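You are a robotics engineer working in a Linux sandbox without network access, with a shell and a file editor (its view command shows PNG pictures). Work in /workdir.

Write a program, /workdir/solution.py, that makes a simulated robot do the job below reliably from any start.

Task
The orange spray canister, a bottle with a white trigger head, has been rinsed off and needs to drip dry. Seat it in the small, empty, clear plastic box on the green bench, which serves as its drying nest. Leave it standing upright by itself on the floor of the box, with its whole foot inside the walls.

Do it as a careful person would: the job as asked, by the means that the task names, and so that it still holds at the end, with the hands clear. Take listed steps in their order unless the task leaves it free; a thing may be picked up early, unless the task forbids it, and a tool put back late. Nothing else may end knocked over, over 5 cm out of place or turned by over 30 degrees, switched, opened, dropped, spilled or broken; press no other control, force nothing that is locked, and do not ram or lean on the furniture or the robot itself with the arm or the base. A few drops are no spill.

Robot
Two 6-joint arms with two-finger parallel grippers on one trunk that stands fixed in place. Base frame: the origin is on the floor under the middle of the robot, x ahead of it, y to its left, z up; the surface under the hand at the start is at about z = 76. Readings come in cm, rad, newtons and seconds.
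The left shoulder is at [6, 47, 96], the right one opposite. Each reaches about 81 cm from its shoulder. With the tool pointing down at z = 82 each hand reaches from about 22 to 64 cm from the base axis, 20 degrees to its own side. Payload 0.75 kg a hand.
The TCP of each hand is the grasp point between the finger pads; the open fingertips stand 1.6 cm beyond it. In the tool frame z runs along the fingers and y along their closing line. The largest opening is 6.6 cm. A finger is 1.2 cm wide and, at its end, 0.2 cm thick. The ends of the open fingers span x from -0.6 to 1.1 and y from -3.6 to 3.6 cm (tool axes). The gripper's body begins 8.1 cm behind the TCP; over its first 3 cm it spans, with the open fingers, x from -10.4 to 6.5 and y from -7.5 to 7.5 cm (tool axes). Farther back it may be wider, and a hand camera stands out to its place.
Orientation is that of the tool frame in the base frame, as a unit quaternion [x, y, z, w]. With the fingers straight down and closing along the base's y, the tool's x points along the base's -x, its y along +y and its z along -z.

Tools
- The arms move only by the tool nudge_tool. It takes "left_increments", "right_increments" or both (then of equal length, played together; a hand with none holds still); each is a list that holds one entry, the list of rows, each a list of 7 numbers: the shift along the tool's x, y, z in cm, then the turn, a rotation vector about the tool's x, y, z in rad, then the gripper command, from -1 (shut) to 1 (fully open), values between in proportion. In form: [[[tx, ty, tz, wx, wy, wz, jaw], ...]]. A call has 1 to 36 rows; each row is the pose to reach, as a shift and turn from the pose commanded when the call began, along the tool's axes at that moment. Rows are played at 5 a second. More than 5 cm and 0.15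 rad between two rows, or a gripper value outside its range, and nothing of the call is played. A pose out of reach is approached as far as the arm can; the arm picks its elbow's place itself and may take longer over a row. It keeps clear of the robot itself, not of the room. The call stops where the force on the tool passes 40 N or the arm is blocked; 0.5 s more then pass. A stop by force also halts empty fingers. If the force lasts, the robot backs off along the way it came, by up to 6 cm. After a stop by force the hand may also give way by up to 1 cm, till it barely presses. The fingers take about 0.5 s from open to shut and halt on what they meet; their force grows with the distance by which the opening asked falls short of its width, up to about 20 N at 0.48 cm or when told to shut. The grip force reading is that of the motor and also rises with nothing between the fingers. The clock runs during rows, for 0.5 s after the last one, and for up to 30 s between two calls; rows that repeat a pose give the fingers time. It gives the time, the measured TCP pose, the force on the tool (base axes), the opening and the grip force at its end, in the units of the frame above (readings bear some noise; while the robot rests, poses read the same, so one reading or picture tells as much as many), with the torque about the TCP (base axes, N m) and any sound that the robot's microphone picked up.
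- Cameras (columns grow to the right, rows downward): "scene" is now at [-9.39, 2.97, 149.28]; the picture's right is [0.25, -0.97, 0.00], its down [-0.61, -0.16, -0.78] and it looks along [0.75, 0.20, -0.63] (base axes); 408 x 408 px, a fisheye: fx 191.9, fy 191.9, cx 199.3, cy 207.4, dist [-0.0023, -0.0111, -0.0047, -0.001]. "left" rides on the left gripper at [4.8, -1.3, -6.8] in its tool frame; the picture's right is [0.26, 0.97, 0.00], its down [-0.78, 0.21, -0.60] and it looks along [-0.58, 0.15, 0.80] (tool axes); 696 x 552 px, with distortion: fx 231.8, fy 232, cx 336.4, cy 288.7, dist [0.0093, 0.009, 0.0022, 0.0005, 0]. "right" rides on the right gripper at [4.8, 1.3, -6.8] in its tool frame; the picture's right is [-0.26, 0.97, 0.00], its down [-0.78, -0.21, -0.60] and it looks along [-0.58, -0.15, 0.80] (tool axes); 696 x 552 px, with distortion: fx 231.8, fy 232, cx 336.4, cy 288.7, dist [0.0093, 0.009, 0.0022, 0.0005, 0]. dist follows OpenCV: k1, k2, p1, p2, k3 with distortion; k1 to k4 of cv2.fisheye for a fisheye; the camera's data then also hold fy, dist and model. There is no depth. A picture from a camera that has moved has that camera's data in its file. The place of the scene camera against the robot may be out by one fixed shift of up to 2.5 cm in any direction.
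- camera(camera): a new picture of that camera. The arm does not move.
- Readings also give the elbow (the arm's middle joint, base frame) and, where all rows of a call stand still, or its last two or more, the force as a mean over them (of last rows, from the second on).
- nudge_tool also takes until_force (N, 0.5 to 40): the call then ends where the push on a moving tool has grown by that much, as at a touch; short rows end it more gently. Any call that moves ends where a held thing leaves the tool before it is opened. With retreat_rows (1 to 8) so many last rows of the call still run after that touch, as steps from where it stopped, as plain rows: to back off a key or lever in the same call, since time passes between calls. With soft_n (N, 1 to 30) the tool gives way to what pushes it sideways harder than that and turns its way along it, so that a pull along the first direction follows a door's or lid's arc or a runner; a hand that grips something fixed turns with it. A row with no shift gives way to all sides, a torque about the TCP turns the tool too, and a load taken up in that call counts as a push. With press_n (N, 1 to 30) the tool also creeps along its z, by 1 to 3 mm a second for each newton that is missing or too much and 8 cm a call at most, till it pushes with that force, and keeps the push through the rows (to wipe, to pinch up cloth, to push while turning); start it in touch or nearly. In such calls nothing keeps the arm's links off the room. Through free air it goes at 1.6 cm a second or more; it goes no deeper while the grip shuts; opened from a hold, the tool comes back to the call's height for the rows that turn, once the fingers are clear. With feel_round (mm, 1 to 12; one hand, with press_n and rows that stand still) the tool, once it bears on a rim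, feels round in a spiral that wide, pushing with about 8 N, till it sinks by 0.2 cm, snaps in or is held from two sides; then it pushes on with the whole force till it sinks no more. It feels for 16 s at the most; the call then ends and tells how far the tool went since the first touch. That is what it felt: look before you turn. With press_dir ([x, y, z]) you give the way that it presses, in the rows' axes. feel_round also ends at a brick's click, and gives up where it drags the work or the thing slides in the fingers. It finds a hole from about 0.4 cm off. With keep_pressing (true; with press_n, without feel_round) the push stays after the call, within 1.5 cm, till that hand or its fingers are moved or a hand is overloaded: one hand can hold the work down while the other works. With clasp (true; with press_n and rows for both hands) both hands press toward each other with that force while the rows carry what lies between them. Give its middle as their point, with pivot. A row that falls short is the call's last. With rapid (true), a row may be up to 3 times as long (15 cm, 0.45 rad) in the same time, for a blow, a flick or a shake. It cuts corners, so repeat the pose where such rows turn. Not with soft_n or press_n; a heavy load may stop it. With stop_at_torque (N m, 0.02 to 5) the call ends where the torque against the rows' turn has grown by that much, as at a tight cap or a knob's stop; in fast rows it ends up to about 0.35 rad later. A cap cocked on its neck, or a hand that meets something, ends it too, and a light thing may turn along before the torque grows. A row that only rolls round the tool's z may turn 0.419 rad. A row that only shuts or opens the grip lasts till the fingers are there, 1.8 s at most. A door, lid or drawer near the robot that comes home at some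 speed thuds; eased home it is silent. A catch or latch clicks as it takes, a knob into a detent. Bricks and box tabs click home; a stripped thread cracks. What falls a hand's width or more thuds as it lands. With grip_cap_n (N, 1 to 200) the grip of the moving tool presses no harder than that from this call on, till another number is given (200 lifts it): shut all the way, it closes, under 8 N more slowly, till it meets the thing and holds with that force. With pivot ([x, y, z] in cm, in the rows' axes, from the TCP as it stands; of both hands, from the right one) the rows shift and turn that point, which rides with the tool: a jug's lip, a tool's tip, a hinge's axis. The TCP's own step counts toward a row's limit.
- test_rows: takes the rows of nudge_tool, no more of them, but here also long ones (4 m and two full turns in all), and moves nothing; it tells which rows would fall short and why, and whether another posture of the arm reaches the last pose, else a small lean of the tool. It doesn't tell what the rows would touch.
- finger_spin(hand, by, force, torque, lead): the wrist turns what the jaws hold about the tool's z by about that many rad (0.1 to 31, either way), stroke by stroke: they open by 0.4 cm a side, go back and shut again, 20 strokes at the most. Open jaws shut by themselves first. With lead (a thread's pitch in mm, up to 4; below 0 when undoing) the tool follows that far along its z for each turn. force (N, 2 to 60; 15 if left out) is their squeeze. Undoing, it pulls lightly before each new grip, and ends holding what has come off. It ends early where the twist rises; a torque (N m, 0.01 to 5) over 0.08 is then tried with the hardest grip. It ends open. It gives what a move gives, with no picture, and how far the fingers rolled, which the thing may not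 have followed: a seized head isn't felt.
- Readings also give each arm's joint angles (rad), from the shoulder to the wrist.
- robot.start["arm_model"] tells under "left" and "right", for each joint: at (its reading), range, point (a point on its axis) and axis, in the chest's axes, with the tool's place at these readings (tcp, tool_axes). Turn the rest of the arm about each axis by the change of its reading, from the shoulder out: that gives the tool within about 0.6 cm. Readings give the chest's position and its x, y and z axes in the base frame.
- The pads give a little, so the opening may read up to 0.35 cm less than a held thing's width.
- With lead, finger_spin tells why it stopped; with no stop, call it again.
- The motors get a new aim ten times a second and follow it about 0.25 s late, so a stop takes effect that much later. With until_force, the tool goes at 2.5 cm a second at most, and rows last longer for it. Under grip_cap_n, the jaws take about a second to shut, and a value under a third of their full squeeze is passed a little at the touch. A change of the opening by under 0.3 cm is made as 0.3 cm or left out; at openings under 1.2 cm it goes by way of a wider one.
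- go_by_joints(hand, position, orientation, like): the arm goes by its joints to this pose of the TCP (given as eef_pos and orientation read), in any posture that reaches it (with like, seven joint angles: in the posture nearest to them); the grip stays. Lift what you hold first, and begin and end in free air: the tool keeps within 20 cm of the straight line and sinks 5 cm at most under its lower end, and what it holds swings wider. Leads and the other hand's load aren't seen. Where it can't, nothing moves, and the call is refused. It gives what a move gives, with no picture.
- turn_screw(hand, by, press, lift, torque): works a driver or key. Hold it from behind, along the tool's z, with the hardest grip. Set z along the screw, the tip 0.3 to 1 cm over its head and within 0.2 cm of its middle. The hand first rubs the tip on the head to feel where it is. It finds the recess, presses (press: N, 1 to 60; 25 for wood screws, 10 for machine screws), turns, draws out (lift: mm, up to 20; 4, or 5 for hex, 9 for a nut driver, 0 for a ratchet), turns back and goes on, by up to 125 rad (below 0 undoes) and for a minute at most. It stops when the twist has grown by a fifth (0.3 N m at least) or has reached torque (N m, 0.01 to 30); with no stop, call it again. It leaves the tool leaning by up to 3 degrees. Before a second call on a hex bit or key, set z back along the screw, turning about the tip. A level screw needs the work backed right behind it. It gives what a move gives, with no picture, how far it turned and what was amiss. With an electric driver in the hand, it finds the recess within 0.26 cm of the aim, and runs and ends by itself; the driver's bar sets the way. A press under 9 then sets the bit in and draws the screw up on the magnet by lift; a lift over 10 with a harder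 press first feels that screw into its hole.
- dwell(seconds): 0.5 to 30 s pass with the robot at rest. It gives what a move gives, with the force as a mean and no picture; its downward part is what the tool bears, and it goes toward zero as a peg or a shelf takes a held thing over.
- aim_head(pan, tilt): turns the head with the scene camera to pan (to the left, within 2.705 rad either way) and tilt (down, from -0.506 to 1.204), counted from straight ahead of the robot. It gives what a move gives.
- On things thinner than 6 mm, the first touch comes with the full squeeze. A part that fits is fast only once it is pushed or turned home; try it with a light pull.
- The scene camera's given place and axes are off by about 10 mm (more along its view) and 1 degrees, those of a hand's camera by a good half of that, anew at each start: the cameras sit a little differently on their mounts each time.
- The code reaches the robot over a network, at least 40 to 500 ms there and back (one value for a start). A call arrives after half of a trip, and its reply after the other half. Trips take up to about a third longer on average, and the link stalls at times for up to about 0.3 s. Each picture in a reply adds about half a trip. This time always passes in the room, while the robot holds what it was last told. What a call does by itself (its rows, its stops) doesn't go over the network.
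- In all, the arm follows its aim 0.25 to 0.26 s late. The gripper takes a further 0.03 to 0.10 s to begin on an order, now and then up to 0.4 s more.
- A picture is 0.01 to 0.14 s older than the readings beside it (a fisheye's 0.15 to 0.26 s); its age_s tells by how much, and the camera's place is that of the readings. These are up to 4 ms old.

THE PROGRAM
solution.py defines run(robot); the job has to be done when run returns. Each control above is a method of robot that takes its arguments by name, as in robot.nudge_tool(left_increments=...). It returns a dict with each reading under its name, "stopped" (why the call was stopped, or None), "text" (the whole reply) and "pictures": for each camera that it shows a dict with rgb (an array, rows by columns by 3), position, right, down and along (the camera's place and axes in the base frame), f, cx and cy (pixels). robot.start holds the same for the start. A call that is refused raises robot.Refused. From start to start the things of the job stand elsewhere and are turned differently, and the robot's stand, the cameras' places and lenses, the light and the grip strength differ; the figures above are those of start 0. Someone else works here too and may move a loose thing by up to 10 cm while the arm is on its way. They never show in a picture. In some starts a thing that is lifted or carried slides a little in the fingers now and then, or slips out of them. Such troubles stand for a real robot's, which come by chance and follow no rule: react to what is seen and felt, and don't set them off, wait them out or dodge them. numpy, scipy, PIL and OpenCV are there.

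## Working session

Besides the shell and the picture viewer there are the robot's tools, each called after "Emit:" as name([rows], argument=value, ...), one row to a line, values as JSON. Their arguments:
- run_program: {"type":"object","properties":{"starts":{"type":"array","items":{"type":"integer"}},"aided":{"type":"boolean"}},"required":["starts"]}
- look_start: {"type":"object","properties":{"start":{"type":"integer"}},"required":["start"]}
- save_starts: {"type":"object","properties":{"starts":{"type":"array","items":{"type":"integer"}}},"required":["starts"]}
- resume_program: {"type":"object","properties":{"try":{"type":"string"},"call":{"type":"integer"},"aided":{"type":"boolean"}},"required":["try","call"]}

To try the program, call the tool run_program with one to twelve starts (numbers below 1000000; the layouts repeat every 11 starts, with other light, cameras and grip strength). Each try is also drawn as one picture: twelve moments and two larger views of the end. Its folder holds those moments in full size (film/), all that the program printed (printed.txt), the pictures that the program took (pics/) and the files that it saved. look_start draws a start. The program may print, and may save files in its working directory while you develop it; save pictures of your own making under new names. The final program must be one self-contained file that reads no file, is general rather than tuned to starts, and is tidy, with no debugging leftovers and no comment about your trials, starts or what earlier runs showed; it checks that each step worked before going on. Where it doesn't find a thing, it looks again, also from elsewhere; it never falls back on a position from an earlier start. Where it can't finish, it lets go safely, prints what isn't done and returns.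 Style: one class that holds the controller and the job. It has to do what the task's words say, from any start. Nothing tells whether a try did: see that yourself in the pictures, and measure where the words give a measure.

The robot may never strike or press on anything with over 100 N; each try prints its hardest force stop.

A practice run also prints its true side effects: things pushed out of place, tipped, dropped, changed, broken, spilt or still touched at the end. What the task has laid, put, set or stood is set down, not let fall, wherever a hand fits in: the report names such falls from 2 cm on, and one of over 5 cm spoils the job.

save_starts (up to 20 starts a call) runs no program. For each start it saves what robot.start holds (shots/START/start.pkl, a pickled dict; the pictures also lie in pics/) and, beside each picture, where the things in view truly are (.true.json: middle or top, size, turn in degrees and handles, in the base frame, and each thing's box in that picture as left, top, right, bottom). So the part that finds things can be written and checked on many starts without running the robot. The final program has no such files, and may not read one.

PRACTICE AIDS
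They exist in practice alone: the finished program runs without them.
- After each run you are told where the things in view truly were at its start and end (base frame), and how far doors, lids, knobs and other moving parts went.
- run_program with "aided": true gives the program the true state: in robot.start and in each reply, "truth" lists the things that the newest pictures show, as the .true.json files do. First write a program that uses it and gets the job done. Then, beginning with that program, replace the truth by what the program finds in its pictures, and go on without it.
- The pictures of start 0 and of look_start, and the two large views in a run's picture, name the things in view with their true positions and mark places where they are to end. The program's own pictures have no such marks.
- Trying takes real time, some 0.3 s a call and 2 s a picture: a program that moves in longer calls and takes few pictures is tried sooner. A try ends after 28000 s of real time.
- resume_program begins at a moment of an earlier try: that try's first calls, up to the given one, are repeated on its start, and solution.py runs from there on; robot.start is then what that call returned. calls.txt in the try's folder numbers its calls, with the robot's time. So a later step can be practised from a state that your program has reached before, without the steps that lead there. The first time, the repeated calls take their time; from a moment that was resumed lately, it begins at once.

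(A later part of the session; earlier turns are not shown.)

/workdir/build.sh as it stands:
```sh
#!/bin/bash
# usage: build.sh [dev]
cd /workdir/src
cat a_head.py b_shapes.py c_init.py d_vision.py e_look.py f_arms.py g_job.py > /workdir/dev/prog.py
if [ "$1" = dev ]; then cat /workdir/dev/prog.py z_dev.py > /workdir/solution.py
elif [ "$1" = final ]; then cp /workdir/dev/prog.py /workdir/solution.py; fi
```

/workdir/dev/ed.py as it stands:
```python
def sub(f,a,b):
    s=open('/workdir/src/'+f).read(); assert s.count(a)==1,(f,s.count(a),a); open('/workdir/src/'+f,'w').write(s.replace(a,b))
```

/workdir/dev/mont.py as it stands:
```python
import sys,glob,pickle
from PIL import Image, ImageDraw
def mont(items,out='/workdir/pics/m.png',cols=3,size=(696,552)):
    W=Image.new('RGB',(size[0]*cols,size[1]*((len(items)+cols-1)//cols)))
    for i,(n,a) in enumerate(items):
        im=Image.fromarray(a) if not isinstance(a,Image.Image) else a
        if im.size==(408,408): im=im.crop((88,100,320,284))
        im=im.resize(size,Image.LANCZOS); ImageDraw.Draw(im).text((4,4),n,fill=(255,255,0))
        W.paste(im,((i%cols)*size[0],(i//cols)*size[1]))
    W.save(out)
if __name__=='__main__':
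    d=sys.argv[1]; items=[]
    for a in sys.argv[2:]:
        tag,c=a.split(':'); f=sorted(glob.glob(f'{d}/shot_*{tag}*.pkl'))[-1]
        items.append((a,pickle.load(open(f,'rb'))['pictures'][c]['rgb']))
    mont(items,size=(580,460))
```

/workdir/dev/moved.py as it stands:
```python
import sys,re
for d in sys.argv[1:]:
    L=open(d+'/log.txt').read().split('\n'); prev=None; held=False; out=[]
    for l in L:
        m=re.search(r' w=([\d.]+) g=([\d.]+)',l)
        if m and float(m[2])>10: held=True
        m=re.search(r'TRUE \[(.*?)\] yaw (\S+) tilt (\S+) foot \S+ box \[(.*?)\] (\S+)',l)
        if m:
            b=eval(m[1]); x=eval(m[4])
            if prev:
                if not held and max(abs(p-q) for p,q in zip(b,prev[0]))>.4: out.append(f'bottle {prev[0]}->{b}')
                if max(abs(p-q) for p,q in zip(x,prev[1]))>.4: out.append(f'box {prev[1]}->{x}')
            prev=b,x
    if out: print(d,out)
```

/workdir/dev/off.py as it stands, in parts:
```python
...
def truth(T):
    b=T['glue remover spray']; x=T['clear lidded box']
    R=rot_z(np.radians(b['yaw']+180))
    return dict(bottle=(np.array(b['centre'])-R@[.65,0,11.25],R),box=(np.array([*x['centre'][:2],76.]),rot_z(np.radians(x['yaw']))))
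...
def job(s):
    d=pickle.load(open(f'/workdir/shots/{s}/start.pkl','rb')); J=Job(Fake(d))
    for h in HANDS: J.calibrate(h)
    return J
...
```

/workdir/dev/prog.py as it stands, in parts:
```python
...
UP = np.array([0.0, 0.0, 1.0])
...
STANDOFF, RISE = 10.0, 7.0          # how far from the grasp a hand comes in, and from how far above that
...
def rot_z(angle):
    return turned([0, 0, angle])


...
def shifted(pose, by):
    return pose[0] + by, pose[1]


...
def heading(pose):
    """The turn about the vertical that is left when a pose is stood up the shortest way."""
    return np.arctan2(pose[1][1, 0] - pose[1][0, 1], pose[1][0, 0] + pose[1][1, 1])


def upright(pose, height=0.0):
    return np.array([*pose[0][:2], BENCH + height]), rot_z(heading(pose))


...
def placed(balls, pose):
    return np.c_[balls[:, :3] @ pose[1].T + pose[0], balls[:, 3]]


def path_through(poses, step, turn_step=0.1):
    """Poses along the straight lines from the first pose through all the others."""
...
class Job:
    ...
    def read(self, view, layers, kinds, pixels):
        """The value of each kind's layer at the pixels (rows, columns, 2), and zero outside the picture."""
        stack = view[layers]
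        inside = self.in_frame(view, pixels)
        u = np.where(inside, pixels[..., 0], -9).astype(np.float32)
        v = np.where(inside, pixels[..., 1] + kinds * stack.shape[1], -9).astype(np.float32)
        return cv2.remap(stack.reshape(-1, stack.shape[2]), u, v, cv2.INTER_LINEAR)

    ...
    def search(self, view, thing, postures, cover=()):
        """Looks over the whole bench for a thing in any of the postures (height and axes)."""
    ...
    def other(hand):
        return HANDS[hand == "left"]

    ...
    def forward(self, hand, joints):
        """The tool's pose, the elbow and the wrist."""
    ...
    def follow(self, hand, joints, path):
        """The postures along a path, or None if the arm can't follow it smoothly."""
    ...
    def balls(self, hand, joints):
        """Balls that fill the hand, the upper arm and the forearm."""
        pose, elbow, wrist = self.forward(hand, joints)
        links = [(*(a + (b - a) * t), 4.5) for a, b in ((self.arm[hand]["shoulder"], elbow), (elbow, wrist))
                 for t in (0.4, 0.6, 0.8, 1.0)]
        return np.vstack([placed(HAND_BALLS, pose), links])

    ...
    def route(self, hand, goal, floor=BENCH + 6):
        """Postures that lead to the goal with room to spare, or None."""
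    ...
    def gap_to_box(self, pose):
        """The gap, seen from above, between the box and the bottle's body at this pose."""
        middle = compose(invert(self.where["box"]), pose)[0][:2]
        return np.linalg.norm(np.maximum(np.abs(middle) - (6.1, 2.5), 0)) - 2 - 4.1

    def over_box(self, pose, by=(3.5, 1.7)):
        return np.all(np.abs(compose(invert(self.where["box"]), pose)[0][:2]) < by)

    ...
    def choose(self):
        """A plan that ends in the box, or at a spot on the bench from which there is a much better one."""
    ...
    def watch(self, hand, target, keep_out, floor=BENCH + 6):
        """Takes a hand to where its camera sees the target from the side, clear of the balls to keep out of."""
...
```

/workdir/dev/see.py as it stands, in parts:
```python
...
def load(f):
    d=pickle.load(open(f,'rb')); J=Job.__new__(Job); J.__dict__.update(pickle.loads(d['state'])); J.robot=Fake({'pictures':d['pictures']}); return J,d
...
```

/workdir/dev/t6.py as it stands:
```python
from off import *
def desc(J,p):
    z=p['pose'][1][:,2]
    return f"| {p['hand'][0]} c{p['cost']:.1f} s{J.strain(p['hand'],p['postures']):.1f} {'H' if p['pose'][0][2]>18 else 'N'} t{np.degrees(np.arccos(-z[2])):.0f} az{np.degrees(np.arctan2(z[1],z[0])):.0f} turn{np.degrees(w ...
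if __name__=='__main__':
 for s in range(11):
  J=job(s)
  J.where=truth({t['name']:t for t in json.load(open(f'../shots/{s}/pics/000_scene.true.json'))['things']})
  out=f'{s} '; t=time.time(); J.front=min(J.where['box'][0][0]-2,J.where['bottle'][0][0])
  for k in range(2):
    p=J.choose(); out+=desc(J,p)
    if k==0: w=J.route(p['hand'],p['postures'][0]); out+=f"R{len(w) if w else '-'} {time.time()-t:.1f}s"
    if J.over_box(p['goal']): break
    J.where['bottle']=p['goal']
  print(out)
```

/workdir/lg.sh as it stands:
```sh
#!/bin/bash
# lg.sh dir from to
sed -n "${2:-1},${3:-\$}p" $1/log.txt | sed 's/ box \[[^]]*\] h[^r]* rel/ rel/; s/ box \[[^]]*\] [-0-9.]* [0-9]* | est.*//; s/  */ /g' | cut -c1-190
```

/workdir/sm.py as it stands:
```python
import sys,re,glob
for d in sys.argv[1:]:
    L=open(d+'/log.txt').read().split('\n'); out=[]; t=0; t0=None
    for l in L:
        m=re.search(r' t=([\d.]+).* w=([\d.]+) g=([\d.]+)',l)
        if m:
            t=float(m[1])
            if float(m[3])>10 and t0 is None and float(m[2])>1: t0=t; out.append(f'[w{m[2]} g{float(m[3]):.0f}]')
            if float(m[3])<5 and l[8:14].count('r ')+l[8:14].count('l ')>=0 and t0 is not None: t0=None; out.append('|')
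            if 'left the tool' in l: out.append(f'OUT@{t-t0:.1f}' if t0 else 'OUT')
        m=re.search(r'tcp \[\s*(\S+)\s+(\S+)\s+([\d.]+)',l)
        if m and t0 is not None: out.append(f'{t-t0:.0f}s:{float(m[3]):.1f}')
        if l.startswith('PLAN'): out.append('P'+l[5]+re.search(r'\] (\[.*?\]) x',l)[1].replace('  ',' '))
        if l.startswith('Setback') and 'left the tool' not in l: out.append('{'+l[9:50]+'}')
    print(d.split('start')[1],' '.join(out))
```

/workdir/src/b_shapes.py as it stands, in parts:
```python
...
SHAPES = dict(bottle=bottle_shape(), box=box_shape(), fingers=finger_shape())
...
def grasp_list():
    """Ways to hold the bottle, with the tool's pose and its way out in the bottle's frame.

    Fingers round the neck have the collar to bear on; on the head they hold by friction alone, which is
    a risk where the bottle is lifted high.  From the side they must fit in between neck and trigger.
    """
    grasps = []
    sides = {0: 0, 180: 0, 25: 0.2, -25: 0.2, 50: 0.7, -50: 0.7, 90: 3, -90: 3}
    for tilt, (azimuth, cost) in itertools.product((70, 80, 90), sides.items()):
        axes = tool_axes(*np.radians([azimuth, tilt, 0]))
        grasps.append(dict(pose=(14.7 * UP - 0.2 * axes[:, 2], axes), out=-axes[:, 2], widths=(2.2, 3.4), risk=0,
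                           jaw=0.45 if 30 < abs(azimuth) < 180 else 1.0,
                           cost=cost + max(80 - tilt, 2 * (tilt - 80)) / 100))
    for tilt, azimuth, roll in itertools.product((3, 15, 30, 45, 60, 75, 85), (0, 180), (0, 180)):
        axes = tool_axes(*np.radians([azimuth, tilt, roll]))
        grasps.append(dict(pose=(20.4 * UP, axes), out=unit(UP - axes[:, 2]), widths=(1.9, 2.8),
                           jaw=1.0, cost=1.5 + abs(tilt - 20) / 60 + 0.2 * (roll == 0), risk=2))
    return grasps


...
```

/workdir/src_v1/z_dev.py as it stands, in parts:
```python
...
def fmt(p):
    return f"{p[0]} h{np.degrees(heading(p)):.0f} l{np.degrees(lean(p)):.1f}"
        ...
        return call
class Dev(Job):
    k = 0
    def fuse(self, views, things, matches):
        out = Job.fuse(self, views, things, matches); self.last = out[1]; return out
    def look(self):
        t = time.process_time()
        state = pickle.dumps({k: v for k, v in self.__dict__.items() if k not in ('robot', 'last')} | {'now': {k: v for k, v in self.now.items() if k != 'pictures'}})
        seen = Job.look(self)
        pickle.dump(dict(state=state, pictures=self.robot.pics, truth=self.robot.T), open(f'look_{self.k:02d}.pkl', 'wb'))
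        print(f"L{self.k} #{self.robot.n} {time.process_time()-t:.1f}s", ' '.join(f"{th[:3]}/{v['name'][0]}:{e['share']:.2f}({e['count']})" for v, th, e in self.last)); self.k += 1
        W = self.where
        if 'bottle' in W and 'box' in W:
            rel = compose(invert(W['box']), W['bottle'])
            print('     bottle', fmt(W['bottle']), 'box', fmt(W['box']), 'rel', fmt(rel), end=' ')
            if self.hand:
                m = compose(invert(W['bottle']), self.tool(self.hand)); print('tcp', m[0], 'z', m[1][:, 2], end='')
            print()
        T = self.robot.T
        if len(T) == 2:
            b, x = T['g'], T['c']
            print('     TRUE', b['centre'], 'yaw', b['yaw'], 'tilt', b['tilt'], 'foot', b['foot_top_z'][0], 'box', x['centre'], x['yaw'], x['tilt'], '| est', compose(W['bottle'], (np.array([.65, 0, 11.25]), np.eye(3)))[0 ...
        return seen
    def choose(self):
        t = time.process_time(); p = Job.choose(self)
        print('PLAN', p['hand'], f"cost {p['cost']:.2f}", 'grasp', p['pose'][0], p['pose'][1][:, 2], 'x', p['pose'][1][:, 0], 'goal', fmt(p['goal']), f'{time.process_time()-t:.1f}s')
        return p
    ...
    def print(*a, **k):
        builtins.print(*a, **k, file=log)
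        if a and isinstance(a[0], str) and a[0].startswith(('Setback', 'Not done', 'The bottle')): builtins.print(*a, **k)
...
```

```bash
cd /workdir; python3 sm.py runs/013_*; python3 dev/moved.py runs/013_*; grep -h "g=[0-9]\.\|g=1[0-9]\." runs/013_*/log.txt | grep -v "w=6\.[456]" | cut -c1-120;  ./lg.sh runs/013_start48; ./lg.sh runs/013_start16 | tail -32
```

```text
16 Pl[ 0.98 0.  -0.17] [w2.86 g21] 2s:14.5 6s:14.5 11s:15.0 14s:15.0 19s:15.0 23s:15.2 |
41 Pl[-0.94 0.  -0.34] [w2.86 g28] 1s:15.0 9s:15.0 14s:15.0 17s:15.0 | Pl[-0.98 0.  -0.17] [w2.81 g28] 2s:14.4 8s:14.5 16s:15.0 20s:15.0 24s:15.1 28s:15.0 |
42 Pl[-0.98 0.  -0.17] [w2.69 g33] 2s:14.6 8s:14.6 15s:15.0 19s:15.0 22s:14.9 26s:15.0 31s:15.0 |
44 Pl[ 0.85 -0.4 -0.34] [w2.94 g29] 3s:14.7 10s:14.7 15s:14.8 19s:14.8 23s:14.8 |
48 Pl[ 0.89 -0.42 -0.17] [w2.8 g33] 2s:14.4 7s:14.5 12s:14.6 13s:14.6 17s:14.6 21s:14.6 24s:14.6 |
52 Pl[-0.94 0.  -0.34] [w2.81 g31] 2s:14.9 10s:14.8 16s:14.8 | Pl[-0.94 0.  -0.34] [w2.77 g31] 3s:14.6 10s:14.6 18s:14.5 25s:14.7 31s:15.1 37s:15.1 |
54 Pl[ 0.89 -0.42 -0.17] [w2.85 g33] 3s:15.9 11s:15.8 17s:16.1 21s:16.1 26s:16.1 |
55 Pl[ 0.85 -0.4 -0.34] [w2.84 g30] 2s:14.8 9s:14.8 14s:14.9 18s:14.9 20s:14.9 |
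59 Pl[ 0.89 -0.42 -0.17] [w2.89 g31] 3s:14.5 10s:14.6 17s:14.7 20s:14.7 26s:14.8 31s:14.8 |
63 Pl[-0.94 0.  -0.34] [w2.89 g33] 1s:14.7 9s:14.7 14s:14.7 17s:14.7 | Pl[-0.98 0.  -0.17] [w2.78 g32] 1s:14.5 7s:14.5 14s:14.6 20s:14.7 24s:14.6 |
65 Pl[ 0.89 -0.42 -0.17] [w2.9 g33] 2s:14.4 9s:14.4 13s:14.6 15s:14.6 18s:14.6 21s:14.6 |
8 Pl[-0.94 0.  -0.34] [w2.79 g32] 1s:14.6 8s:14.6 14s:14.6 17s:14.7 | Pl[-0.98 0.  -0.17] [w2.79 g32] 2s:14.5 8s:14.4 14s:14.9 17s:14.8 22s:14.9 27s:14.9 32s:14.9 |
L0 #6 10.1s bot/l:0.77(178) bot/r:0.66(97) bot/s:0.54(71) box/r:0.75(117) box/s:0.80(87)
 bottle [39.43 26.42 75.87] h-40 l0.6 rel [25.86 -5.57 -0.21] h-130 l0.9 
 TRUE [39.2, 25.1, 87.2] yaw 140.0 tilt 0 foot 76.0
PLAN left cost 0.42 grasp [-0.18 0.08 14.73] [ 0.89 -0.42 -0.17] x [-0.16 0.07 -0.98] goal [33.7 0.6 76.4] h-90 l0.0 0.2s
 #7 r J t=13.6 [32.81 -8.71 94.96] F[16. 14. 0.] w=6.61 g=0.0 
 #8 r J t=15.1 [ 37.19 -18.81 92.06] F[14. 5. -6.] w=6.61 g=0.0 
 #9 l J t=16.6 [ 47.89 46.54 100.19] F[ 2. -2. 7.] w=6.61 g=0.2 
 #10 l J t=18.2 [ 52.44 48.23 100.95] F[ 2. -2. 3.] w=6.61 g=0.1 
 #11 l J t=19.7 [48.5 42.28 99.79] F[ 4. -1. 4.] w=6.61 g=0.0 
 #12 l J t=21.3 [35.3 35.48 99.1 ] F[ 7. -1. 1.] w=6.61 g=0.1 
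L1 #15 2.3s bot/l:0.60(86) bot/r:0.63(96) bot/s:0.55(72) box/r:0.82(112) box/s:0.83(90)
 bottle [39.24 25.96 75.93] h-41 l1.1 rel [25.52 -5.4 -0. ] h-131 l0.9 
 TRUE [39.2, 25.1, 87.2] yaw 140.0 tilt 0 foot 76.0
 #16 l 6 t=25.5 [35.41 35.66 91.68] F[-3. 1. 5.] w=6.61 g=0.1 
L2 #19 2.5s bot/l:0.77(123) bot/r:0.68(105) bot/s:0.55(73) box/l:0.36(21) box/r:0.81(111) box/s:0.83(91)
 bottle [39.26 25.86 75.9 ] h-41 l0.4 rel [25.66 -5.44 -0.02] h-130 l0.3 
 TRUE [39.2, 25.1, 87.2] yaw 140.0 tilt 0 foot 76.0
 #20 l 5 t=29.7 [37.69 29.73 90.02] F[-9. 2. 6.] w=6.61 g=0.0 
L3 #23 1.4s bot/l:0.81(157) bot/r:0.68(105) bot/s:0.56(75) box/r:0.80(110) box/s:0.84(91)
 bottle [39.2 25.73 75.92] h-40 l0.6 rel [25.56 -5.39 -0.03] h-130 l0.5 tcp [-4.11 1.82 15.27] z [ 0.89 -0.43 -0.18]
 TRUE [39.2, 25.1, 87.2] yaw 140.0 tilt 0 foot 76.0
 #24 l 3 t=32.6 [39.56 25.87 89.36] F[-9. 3. 5.] w=6.61 g=0.1 
L4 #27 1.3s bot/l:0.78(196) bot/r:0.71(108) bot/s:0.53(68) box/r:0.80(110) box/s:0.83(91)
 bottle [39.26 25.58 75.9 ] h-40 l1.2 rel [25.47 -5.42 -0.04] h-130 l1.0 tcp [-0.26 0.13 14.53] z [ 0.89 -0.42 -0.2 ]
 TRUE [39.2, 25.1, 87.2] yaw 140.0 tilt 0 foot 76.0
 #28 l 7 t=36.3 [39.74 25.77 89.25] F[-4. 1. 3.] w=2.8 g=33.1 
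 #29 l 4 t=37.7 [39.49 25.55 90.87] F[ 6. -1. -19.] w=2.8 g=31.8 
 #30 l 2 t=38.6 [39.54 25.49 92.12] F[ 2. 1. -17.] w=2.8 g=32.2 
L5 #33 0.9s bot/l:0.72(173) bot/r:0.72(113) bot/s:0.59(76) box/l:0.27(17) box/r:0.79(109) box/s:0.83(90)
 bottle [39.1 25.56 78.54] h-41 l0.3 rel [25.45 -5.19 2.73] h-130 l0.3 tcp [ 0.05 0.06 14.4 ] z [ 0.89 -0.4 -0.22]
 TRUE [38.9, 24.8, 90.1] yaw 139.0 tilt 1 foot 78.8
 #34 l 13 t=43.0 [38.06 17.65 97.28] F[ 0. 1. -16.] w=2.8 g=32.1 
L6 #37 0.9s bot/l:0.74(189) bot/r:0.85(168) bot/s:0.53(77) box/r:0.80(111) box/s:0.80(88)
 bottle [37.21 17.86 83.65] h-58 l0.5 rel [17.71 -3.27 7.73] h-148 l0.8 tcp [ 0.11 0.06 14.48] z [ 0.89 -0.41 -0.21]
 TRUE [36.9, 17.0, 95.0] yaw 123.0 tilt 1 foot 83.7
 #38 l 12 t=47.0 [35.02 0.07 98.64] F[-14. 11. -3.] w=2.8 g=32.1 
 #39 l 1 t=47.8 [34.55 -0.45 97.79] F[-13. 11. -2.] w=2.8 g=32.8 
L7 #42 0.8s bot/l:0.78(200) bot/r:0.78(161) bot/s:0.31(51) box/r:0.82(94) box/s:0.77(68)
 bottle [33.66 0.94 83.79] h-92 l4.1 rel [0.9 0.41 7.79] h179 l4.3 tcp [ 0.13 0.13 14.61] z [ 0.89 -0.4 -0.21]
 TRUE [32.7, -0.7, 95.2] yaw 89.0 tilt 1 foot 83.9
 #43 l 1 t=49.6 [34.86 -0.63 98.37] F[ 1. -2. -0.] w=2.8 g=32.8 
L8 #46 0.9s bot/l:0.77(201) bot/r:0.81(147) bot/s:0.47(75) box/r:0.82(93) box/s:0.78(68)
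 bottle [34.14 -0.64 84.48] h-93 l3.4 rel [-0.7 -0.38 8.48] h176 l3.3 tcp [ 0.19 0.1 14.61] z [ 0.89 -0.4 -0.21]
 TRUE [33.1, -1.2, 95.9] yaw 90.0 tilt 3 foot 84.4
 #47 l 1 t=51.5 [35.06 -0.49 96.66] F[10. -7. -7.] w=2.8 g=32.1 
 #48 l 1 t=52.3 [34.9 -0.6 96.71] F[ 9. -7. -14.] w=2.8 g=31.9 
 #49 l 1 t=53.0 [34.85 -0.55 97.66] F[ 1. -0. -16.] w=2.8 g=32.0 
L9 #52 0.9s bot/l:0.78(201) bot/r:0.79(164) bot/s:0.44(71) box/r:0.82(93) box/s:0.79(68)
 bottle [33.74 0.39 83.77] h-88 l1.9 rel [0.35 0.34 7.77] h-177 l2.0 tcp [ 0.23 0.1 14.6 ] z [ 0.89 -0.4 -0.2 ]
 TRUE [33.0, -0.9, 95.2] yaw 94.0 tilt 1 foot 83.9
 #53 l 6 t=55.9 [34.69 -0.47 95.94] F[-12. 9. -0.] w=2.8 g=31.9 
 #54 l 3 t=57.0 [34.88 -0.57 93.62] F[-12. 9. -0.] w=2.8 g=32.0 
L10 #57 0.8s bot/l:0.79(203) bot/r:0.72(207) bot/s:0.52(85) box/r:0.84(96) box/s:0.76(62)
 bottle [33.99 -0.4 79.82] h-90 l1.6 rel [-0.42 -0.01 3.81] h-180 l1.4 tcp [ 0.19 0.1 14.61] z [ 0.89 -0.4 -0.2 ]
 TRUE [33.2, -1.1, 91.2] yaw 91.0 tilt 2 foot 79.8
 #58 l 7 t=60.1 [35.03 -0.66 90.12] F[-1. -1. 2.] w=2.8 g=32.2 
L11 #61 1.1s bot/l:0.79(203) bot/r:0.59(136) bot/s:0.57(85) box/r:0.87(97) box/s:0.72(59)
 bottle [34.19 -0.78 76.35] h-90 l2.6 rel [-0.83 -0.28 0.33] h-180 l2.5 tcp [ 0.2 0.09 14.61] z [ 0.89 -0.4 -0.2 ]
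 TRUE [33.4, -1.2, 87.8] yaw 91.0 tilt 2 foot 76.3
 #62 l 1 t=62.1 [35.03 -0.65 90.11] F[-0. -0. 7.] w=2.8 g=32.3 
 #63 l 7 t=65.1 [34.87 -0.54 89.62] F[-1. 0. 3.] w=6.61 g=0.0 
 #64 l 12 t=68.1 [38.56 7.47 96.15] F[-1. -2. -7.] w=6.61 g=0.0 
L12 #67 3.1s bot/l:0.66(124) bot/r:0.60(139) bot/s:0.54(86) box/r:0.91(101) box/s:0.77(62)
 bottle [34.24 -0.62 76.27] h-91 l0.3 rel [-0.72 -0.25 0.2 ] h-180 l0.3 
 TRUE [33.4, -1.6, 87.6] yaw 91.0 tilt 0 foot 76.4
The bottle stands upright in the box.
L5 #33 1.0s bot/l:0.73(172) bot/r:0.81(131) bot/s:0.57(83) box/r:0.81(109) box/s:0.71(77)
 bottle [26.89 17.94 78.88] h-85 l0.9 rel [17.76 5.98 2.79] h-176 l1.0 tcp [ 0. -0.16 14.54] z [ 0.98 -0. -0.2 ]
 TRUE [27.1, 17.1, 90.1] yaw 95.0 tilt 1 foot 78.8
 #34 l 7 t=45.0 [28.68 16.6 98.64] F[ -0. 0. -19.] w=2.86 g=20.9 
L6 #37 1.2s bot/l:0.60(148) bot/r:0.77(96) bot/s:0.60(94) box/r:0.83(113) box/s:0.69(75)
 bottle [27.11 16.4 83.38] h-85 l0.8 rel [16.29 5.38 7.26] h-176 l0.5 tcp [ 0.01 -0.16 14.51] z [ 0.98 -0.01 -0.2 ]
 TRUE [27.8, 15.3, 94.6] yaw 95.0 tilt 1 foot 83.2
 #38 l 12 t=49.6 [34.18 0.73 99.86] F[-10. 13. -3.] w=2.5 g=21.1 
 #39 l 1 t=50.5 [34.15 0.5 99.44] F[-11. 13. -2.] w=2.5 g=21.5 
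L7 #42 1.6s bot/l:0.57(134) bot/r:0.71(167) bot/s:0.48(73) box/r:0.79(88) box/s:0.70(62)
 bottle [33.26 0.3 83.48] h-87 l1.2 rel [ 0.03 -0.44 7.44] h-178 l1.5 tcp [ 0.27 -0.17 15.03] z [ 0.98 -0.02 -0.22]
 TRUE [33.3, -0.7, 94.7] yaw 92.0 tilt 1 foot 83.4
 #43 l 1 t=53.4 [33.85 0.3 99.74] F[-13. 9. -2.] w=2.5 g=20.9 
L8 #46 1.5s bot/l:0.62(143) bot/r:0.68(164) bot/s:0.45(69) box/r:0.79(89) box/s:0.68(60)
 bottle [32.62 0.48 83.8 ] h-90 l1.4 rel [0.21 0.12 7.76] h180 l1.3 tcp [ 0.29 -0.18 14.98] z [ 0.98 -0.01 -0.22]
 TRUE [32.9, -0.8, 95.1] yaw 90.0 tilt 0 foot 83.8
 #47 l 6 t=57.2 [33.97 0.19 96.4 ] F[ 2. -3. 2.] w=2.5 g=20.4 
 #48 l 2 t=58.2 [33.91 0.5 95.48] F[ 2. -3. 1.] w=2.5 g=20.8 
L9 #51 1.5s bot/l:0.66(153) bot/r:0.77(208) bot/s:0.52(79) box/r:0.79(89) box/s:0.65(53)
 bottle [32.43 0.21 79.56] h-91 l1.1 rel [-0.08 0.37 3.51] h179 l0.9 tcp [ 0.29 -0.17 15.03] z [ 0.98 -0.02 -0.22]
 TRUE [32.7, -0.7, 90.8] yaw 90.0 tilt 1 foot 79.5
 #52 l 7 t=62.2 [33.93 0.48 92.59] F[-0. 2. 7.] w=2.47 g=21.6 
L10 #55 1.8s bot/r:0.72(166) bot/s:0.48(69) box/r:0.79(87) box/s:0.65(47)
 bottle [32.55 1.21 76.52] h-92 l3.8 rel [1.15 0.28 0.52] h178 l3.9 tcp [ 0.1 -0.07 15.23] z [ 0.99 0. -0.12]
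 TRUE [32.6, -0.5, 87.7] yaw 89.0 tilt 4 foot 76.2
 #56 l 1 t=65.3 [33.95 0.47 92.58] F[-1. 2. 6.] w=2.47 g=21.2 
 #57 l 7 t=68.1 [33.83 0.5 92.15] F[-4. 3. 5.] w=6.58 g=0.0 
 #58 l 11 t=70.9 [33.95 9.37 99.28] F[ -2. 1. -10.] w=6.58 g=0.0 
L11 #61 2.7s bot/l:0.72(120) bot/r:0.64(143) bot/s:0.58(91) box/r:0.80(90) box/s:0.63(52)
 bottle [32.16 1.46 76.39] h-92 l0.8 rel [1.06 0.29 0.35] h178 l0.8 
 TRUE [32.8, 0.2, 87.6] yaw 89.0 tilt 0 foot 76.4
The bottle stands upright in the box.
```

```bash
cd /workdir; python3 - <<'E'
import glob,re,collections
D=collections.defaultdict(set)
for f in glob.glob('runs/*/log.txt'):
    s=int(re.search(r'start(\d+)',f)[1]); m=re.search(r'TRUE \[(.*?)\] yaw (\S+) tilt (\S+) foot \S+ box \[(.*?)\] (\S+)',open(f).read())
    if m and not f.startswith(('runs/010','runs/011')): D[s%11].add((m[1],m[2],m[4]))
for k in sorted(D): print(k,D[k])
E
ls runs/013_start48; grep -il "moved\|someone" runs/*/printed.txt runs/*/calls.txt | head; head -12 runs/013_start48/calls.txt | cut -c1-200
```

```text
0 {('32.4, 23.9, 87.2', '116.0', '33.0, -5.0, 79.0')}
1 {('40.4, 6.4, 87.2', '144.0', '38.0, -10.0, 79.0')}
2 {('26.0, 20.9, 87.2', '-142.0', '33.0, 0.0, 79.0')}
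3 {('35.1, 16.7, 87.3', '-116.0', '43.0, -15.0, 79.0'), ('34.9, 16.9, 87.2', '-116.0', '43.0, -15.0, 79.0')}
4 {('39.2, 25.1, 87.2', '140.0', '33.0, 0.0, 79.0'), ('39.2, 25.2, 87.2', '140.0', '33.0, 0.0, 79.0')}
5 {('26.8, 17.1, 87.2', '95.0', '33.0, 0.0, 79.0'), ('26.8, 17.0, 87.2', '94.0', '33.0, 0.0, 79.0')}
6 {('32.2, 23.1, 87.2', '-90.0', '33.0, -5.0, 79.0')}
7 {('28.4, 16.1, 87.2', '-23.0', '33.0, -5.0, 79.0')}
8 {('29.5, 31.9, 87.2', '48.0', '33.0, 0.0, 79.0')}
9 {('34.0, 18.7, 87.2', '6.0', '33.0, -5.0, 79.0'), ('34.0, 18.7, 87.2', '7.0', '33.0, -5.0, 79.0')}
10 {('36.6, 28.0, 87.2', '145.0', '33.0, 0.0, 79.0')}
calls.txt
film
film.png
log.txt
look_00.pkl
look_01.pkl
look_02.pkl
look_03.pkl
look_04.pkl
look_05.pkl
look_06.pkl
look_07.pkl
look_08.pkl
look_09.pkl
look_10.pkl
look_11.pkl
look_12.pkl
pics
printed.txt
solution.py
runs/002_start6/printed.txt
1 1.3 s aim_head
2 1.4 s camera
3 1.5 s camera
4 1.6 s camera
5 1.7 s camera
6 1.8 s camera
7 13.6 s go_by_joints
8 15.1 s go_by_joints
9 16.6 s go_by_joints
10 18.2 s go_by_joints
11 19.7 s go_by_joints
12 21.3 s go_by_joints
```

```bash
cd /workdir/dev; cat > t13.py <<'E'
from off import *
from t6 import desc
import sys
from multiprocessing import Pool
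def case(k):
    rng=np.random.default_rng(k); s=int(rng.choice([0,1,2,3,4,5])); J=job(s)
    J.where=truth({t['name']:t for t in json.load(open(f'../shots/{s}/pics/000_scene.true.json'))['things']}); box=J.where['box']
    if k%2: box=J.where['box']=(box[0]+[rng.uniform(-6,6),rng.uniform(-8,8),0],rot_z(rng.uniform(-.5,.5))@box[1])
    while True:
        b=(np.array([rng.uniform(max(25,box[0][0]-9),box[0][0]+9),box[0][1]+rng.uniform(8,38),76]),rot_z(rng.uniform(-np.pi,np.pi)))
        if J.gap_to_box(b)>1: break
    J.where['bottle']=b; J.front=min(box[0][0]-2,b[0][0])
    out=f'{k} box{box[0][:2].round()}{np.degrees(heading(box)):.0f} b{b[0][:2].round()}{np.degrees(heading(b)):.0f} '; worst=0
    def travel(hand,way):
        q=way[-1]; p=J.forward(hand,q)[0]; J.now=dict(J.now); J.now[hand+'_joint angles']=np.insert(q,2,0); J.now[hand+'_eef_pos']=p[0]; J.now[hand+'_orientation']=Rotation.from_matrix(p[1]).as_quat()
    J.travel=travel
    for leg in range(3):
        try: p=J.choose()
        except RuntimeError: return 99,out+'NONE'
        keep=[J.balls(p['hand'],q) for q in p['postures'][::3]]+[placed(SHAPES['bottle']['balls'],pose) for pose in p['course'][::3]]
        w=J.watch(J.other(p['hand']),upright(p['goal'],7)[0],np.vstack(keep)); r=J.route(p['hand'],p['postures'][0])
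        out+=desc(J,p)+('' if w else 'NOWATCH ')+('' if r else 'NOROUTE '); worst=max(worst,p['cost'],0 if w else 50,0 if r else 60)
        if J.over_box(p['goal']): return worst,out
        J.where['bottle']=p['goal']; q=p['postures'][-1]; up=shifted(J.forward(p['hand'],q)[0],RISE*UP); Q=J.follow(p['hand'],q,path_through([J.forward(p['hand'],q)[0],up],2))
        travel(p['hand'],[q if Q is None else Q[-1]])
    return 98,out
if __name__=='__main__':
    with Pool(2) as P: R=P.map(case,range(int(sys.argv[1])),1)
    print(np.percentile([r[0] for r in R],[50,75,90,95]),sum(r[1].count('|')>1 for r in R),'two-leg')
    for r in R:
        if r[0]>1.9 or ' H ' in r[1]: print(r[1])
E
export OMP_NUM_THREADS=1 OPENBLAS_NUM_THREADS=1; time python3 t13.py 160
```

```text
[0.47 1.24 1.83 1.97] 54 two-leg
3 box[30.  5.]-85 b[26. 26.]-8 | l c2.0 s1.5 N t70 az0 turn-78 to[30.  5.] cl2.1 
7 box[38.  4.]-106 b[34. 39.]-178 | l c1.7 s0.0 H t30 az180 turn-2 to[38. 23.] cl8.0 | l c0.5 s0.0 N t80 az180 turn-106 to[38.  4.] cl2.6 
9 box[30.  2.]-74 b[35. 37.]130 | l c1.8 s0.0 H t15 az180 turn-40 to[30. 21.] cl12.5 | l c0.4 s0.4 N t80 az180 turn16 to[30.  2.] cl2.8 
14 box[33. -5.]-90 b[31. 24.]130 | l c2.0 s0.0 H t15 az180 turn-40 to[31. 12.] cl12.6 | l c0.0 s0.0 N t80 az180 turn0 to[33. -5.] cl3.4 
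21 box[39. -7.]-114 b[42. 31.]-28 | l c2.0 s0.4 N t80 az25 turn-86 to[39. -7.] cl3.1 
22 box[33.  0.]-90 b[33. 38.]127 | l c1.7 s0.0 H t15 az180 turn-37 to[33. 19.] cl12.0 | l c0.0 s0.0 N t80 az180 turn0 to[33.  0.] cl3.4 
35 box[33.  2.]-64 b[40. 34.]146 | l c1.8 s0.0 H t15 az180 turn-11 to[40. 34.] cl17.4 | l c0.7 s0.6 N t80 az180 turn-19 to[33.  2.] cl2.8 
41 box[ 46. -21.]-71 b[52. -2.]4 | r c2.9 s0.7 N t80 az25 turn-75 to[ 46. -21.] cl3.1 
53 box[36. -3.]-65 b[29. 25.]115 | l c1.7 s0.0 H t15 az180 turn-25 to[29. 12.] cl11.7 | l c0.1 s0.0 N t80 az180 turn25 to[36. -3.] cl2.8 
61 box[36.  3.]-78 b[35. 41.]179 | l c1.8 s0.0 H t15 az180 turn1 to[36. 22.] cl14.4 | l c0.3 s0.0 N t80 az180 turn-78 to[36.  3.] cl2.3 
83 box[28.  2.]-101 b[29. 17.]140 | l c4.0 s0.0 H t15 az180 turn-61 to[28.  2.] cl11.6 
101 box[36. -5.]-85 b[33. 30.]133 | l c1.9 s0.0 H t30 az180 turn-43 to[33. 11.] cl9.5 | l c0.1 s0.0 N t80 az180 turn5 to[36. -5.] cl3.4 
109 box[ 47. -11.]-100 b[49.  3.]-125 | r c3.6 s0.8 N t80 az180 turn26 to[ 47. -11.] cl2.5 
119 box[36.  5.]-110 b[27. 30.]172 | l c1.6 s0.0 H t15 az180 turn8 to[36. 24.] cl10.5 | l c0.5 s0.0 N t80 az180 turn-110 to[36.  5.] cl2.3 
123 box[28. -9.]-108 b[27. 23.]152 | l c1.9 s0.0 H t15 az180 turn73 to[26.  8.] cl11.2 | l c0.2 s0.0 N t80 az0 turn27 to[28. -9.] cl3.4 
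125 box[33. -2.]-108 b[27. 30.]103 | l c1.6 s0.0 H t15 az180 turn-13 to[27. 14.] cl11.1 | l c0.1 s0.0 N t80 az180 turn-18 to[33. -2.] cl2.1 
131 box[34.  1.]-110 b[27. 38.]141 | l c1.9 s0.0 H t30 az180 turn-51 to[34. 20.] cl1.7 | l c0.2 s0.1 N t80 az180 turn-20 to[34.  1.] cl3.4 
132 box[33.  0.]-90 b[39. 30.]138 | l c2.0 s0.0 H t15 az180 turn-48 to[39. 30.] cl17.4 | l c0.0 s0.0 N t80 az180 turn0 to[33.  0.] cl3.4 
135 box[30.  6.]-62 b[28. 20.]147 | l c3.9 s0.0 H t15 az180 turn-29 to[30.  6.] cl12.0 
141 box[39. -8.]-108 b[40. 18.]-42 | l c2.0 s0.0 N t80 az25 turn-67 to[39. -8.] cl3.1 
152 box[33.  0.]-90 b[34. 32.]148 | l c2.0 s0.0 H t15 az180 turn-58 to[33. 19.] cl13.8 | l c0.0 s0.0 N t80 az180 turn0 to[33.  0.] cl3.4 
157 box[37. -7.]-107 b[34. 28.]-170 | l c1.9 s0.8 N t80 az180 turn-118 to[37. -7.] cl2.0 
real	4m12.668s
user	8m13.056s
sys	0m2.277s
```

```bash
cd /workdir/dev; python3 - <<'E'
from ed import sub
sub('b_shapes.py','(roll == 0), risk=2','(roll == 0), risk=4')
sub('z_dev.py','''    def choose(self):
        t = time.process_time(); p''','''    did = False
    def fake(self, thing):
        self.did = True
        rng = np.random.default_rng(int(abs(self.robot.start['right_eef_pos'][0] * 1e4 + self.robot.start['right_contact_force'][2] * 977))); old = self.where[thing]
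        for _ in range(500):
            a = rng.uniform(0, 6.3); self.where[thing] = (old[0] + rng.uniform(7, 10) * np.array([np.cos(a), np.sin(a), 0]), rot_z(rng.uniform(-.35, .35)) @ old[1])
            if 26 < self.where[thing][0][0] < 43 and self.gap_to_box(self.where['bottle']) > 1: break
        print('Setback FAKE', thing, fmt(old), '->', fmt(self.where[thing]))
    def check_grip(self):
        if MODE == 'carry' and not self.did: self.fake('box')
        Job.check_grip(self)
    def choose(self):
        if MODE in ('bottle', 'box') and not self.did: self.fake(MODE)
        t = time.process_time(); p''')
sub('z_dev.py','class Dev(Job):','MODE = "bottle"\nclass Dev(Job):')
E
cd ..; ./build.sh dev
```

```text
(no output)
```

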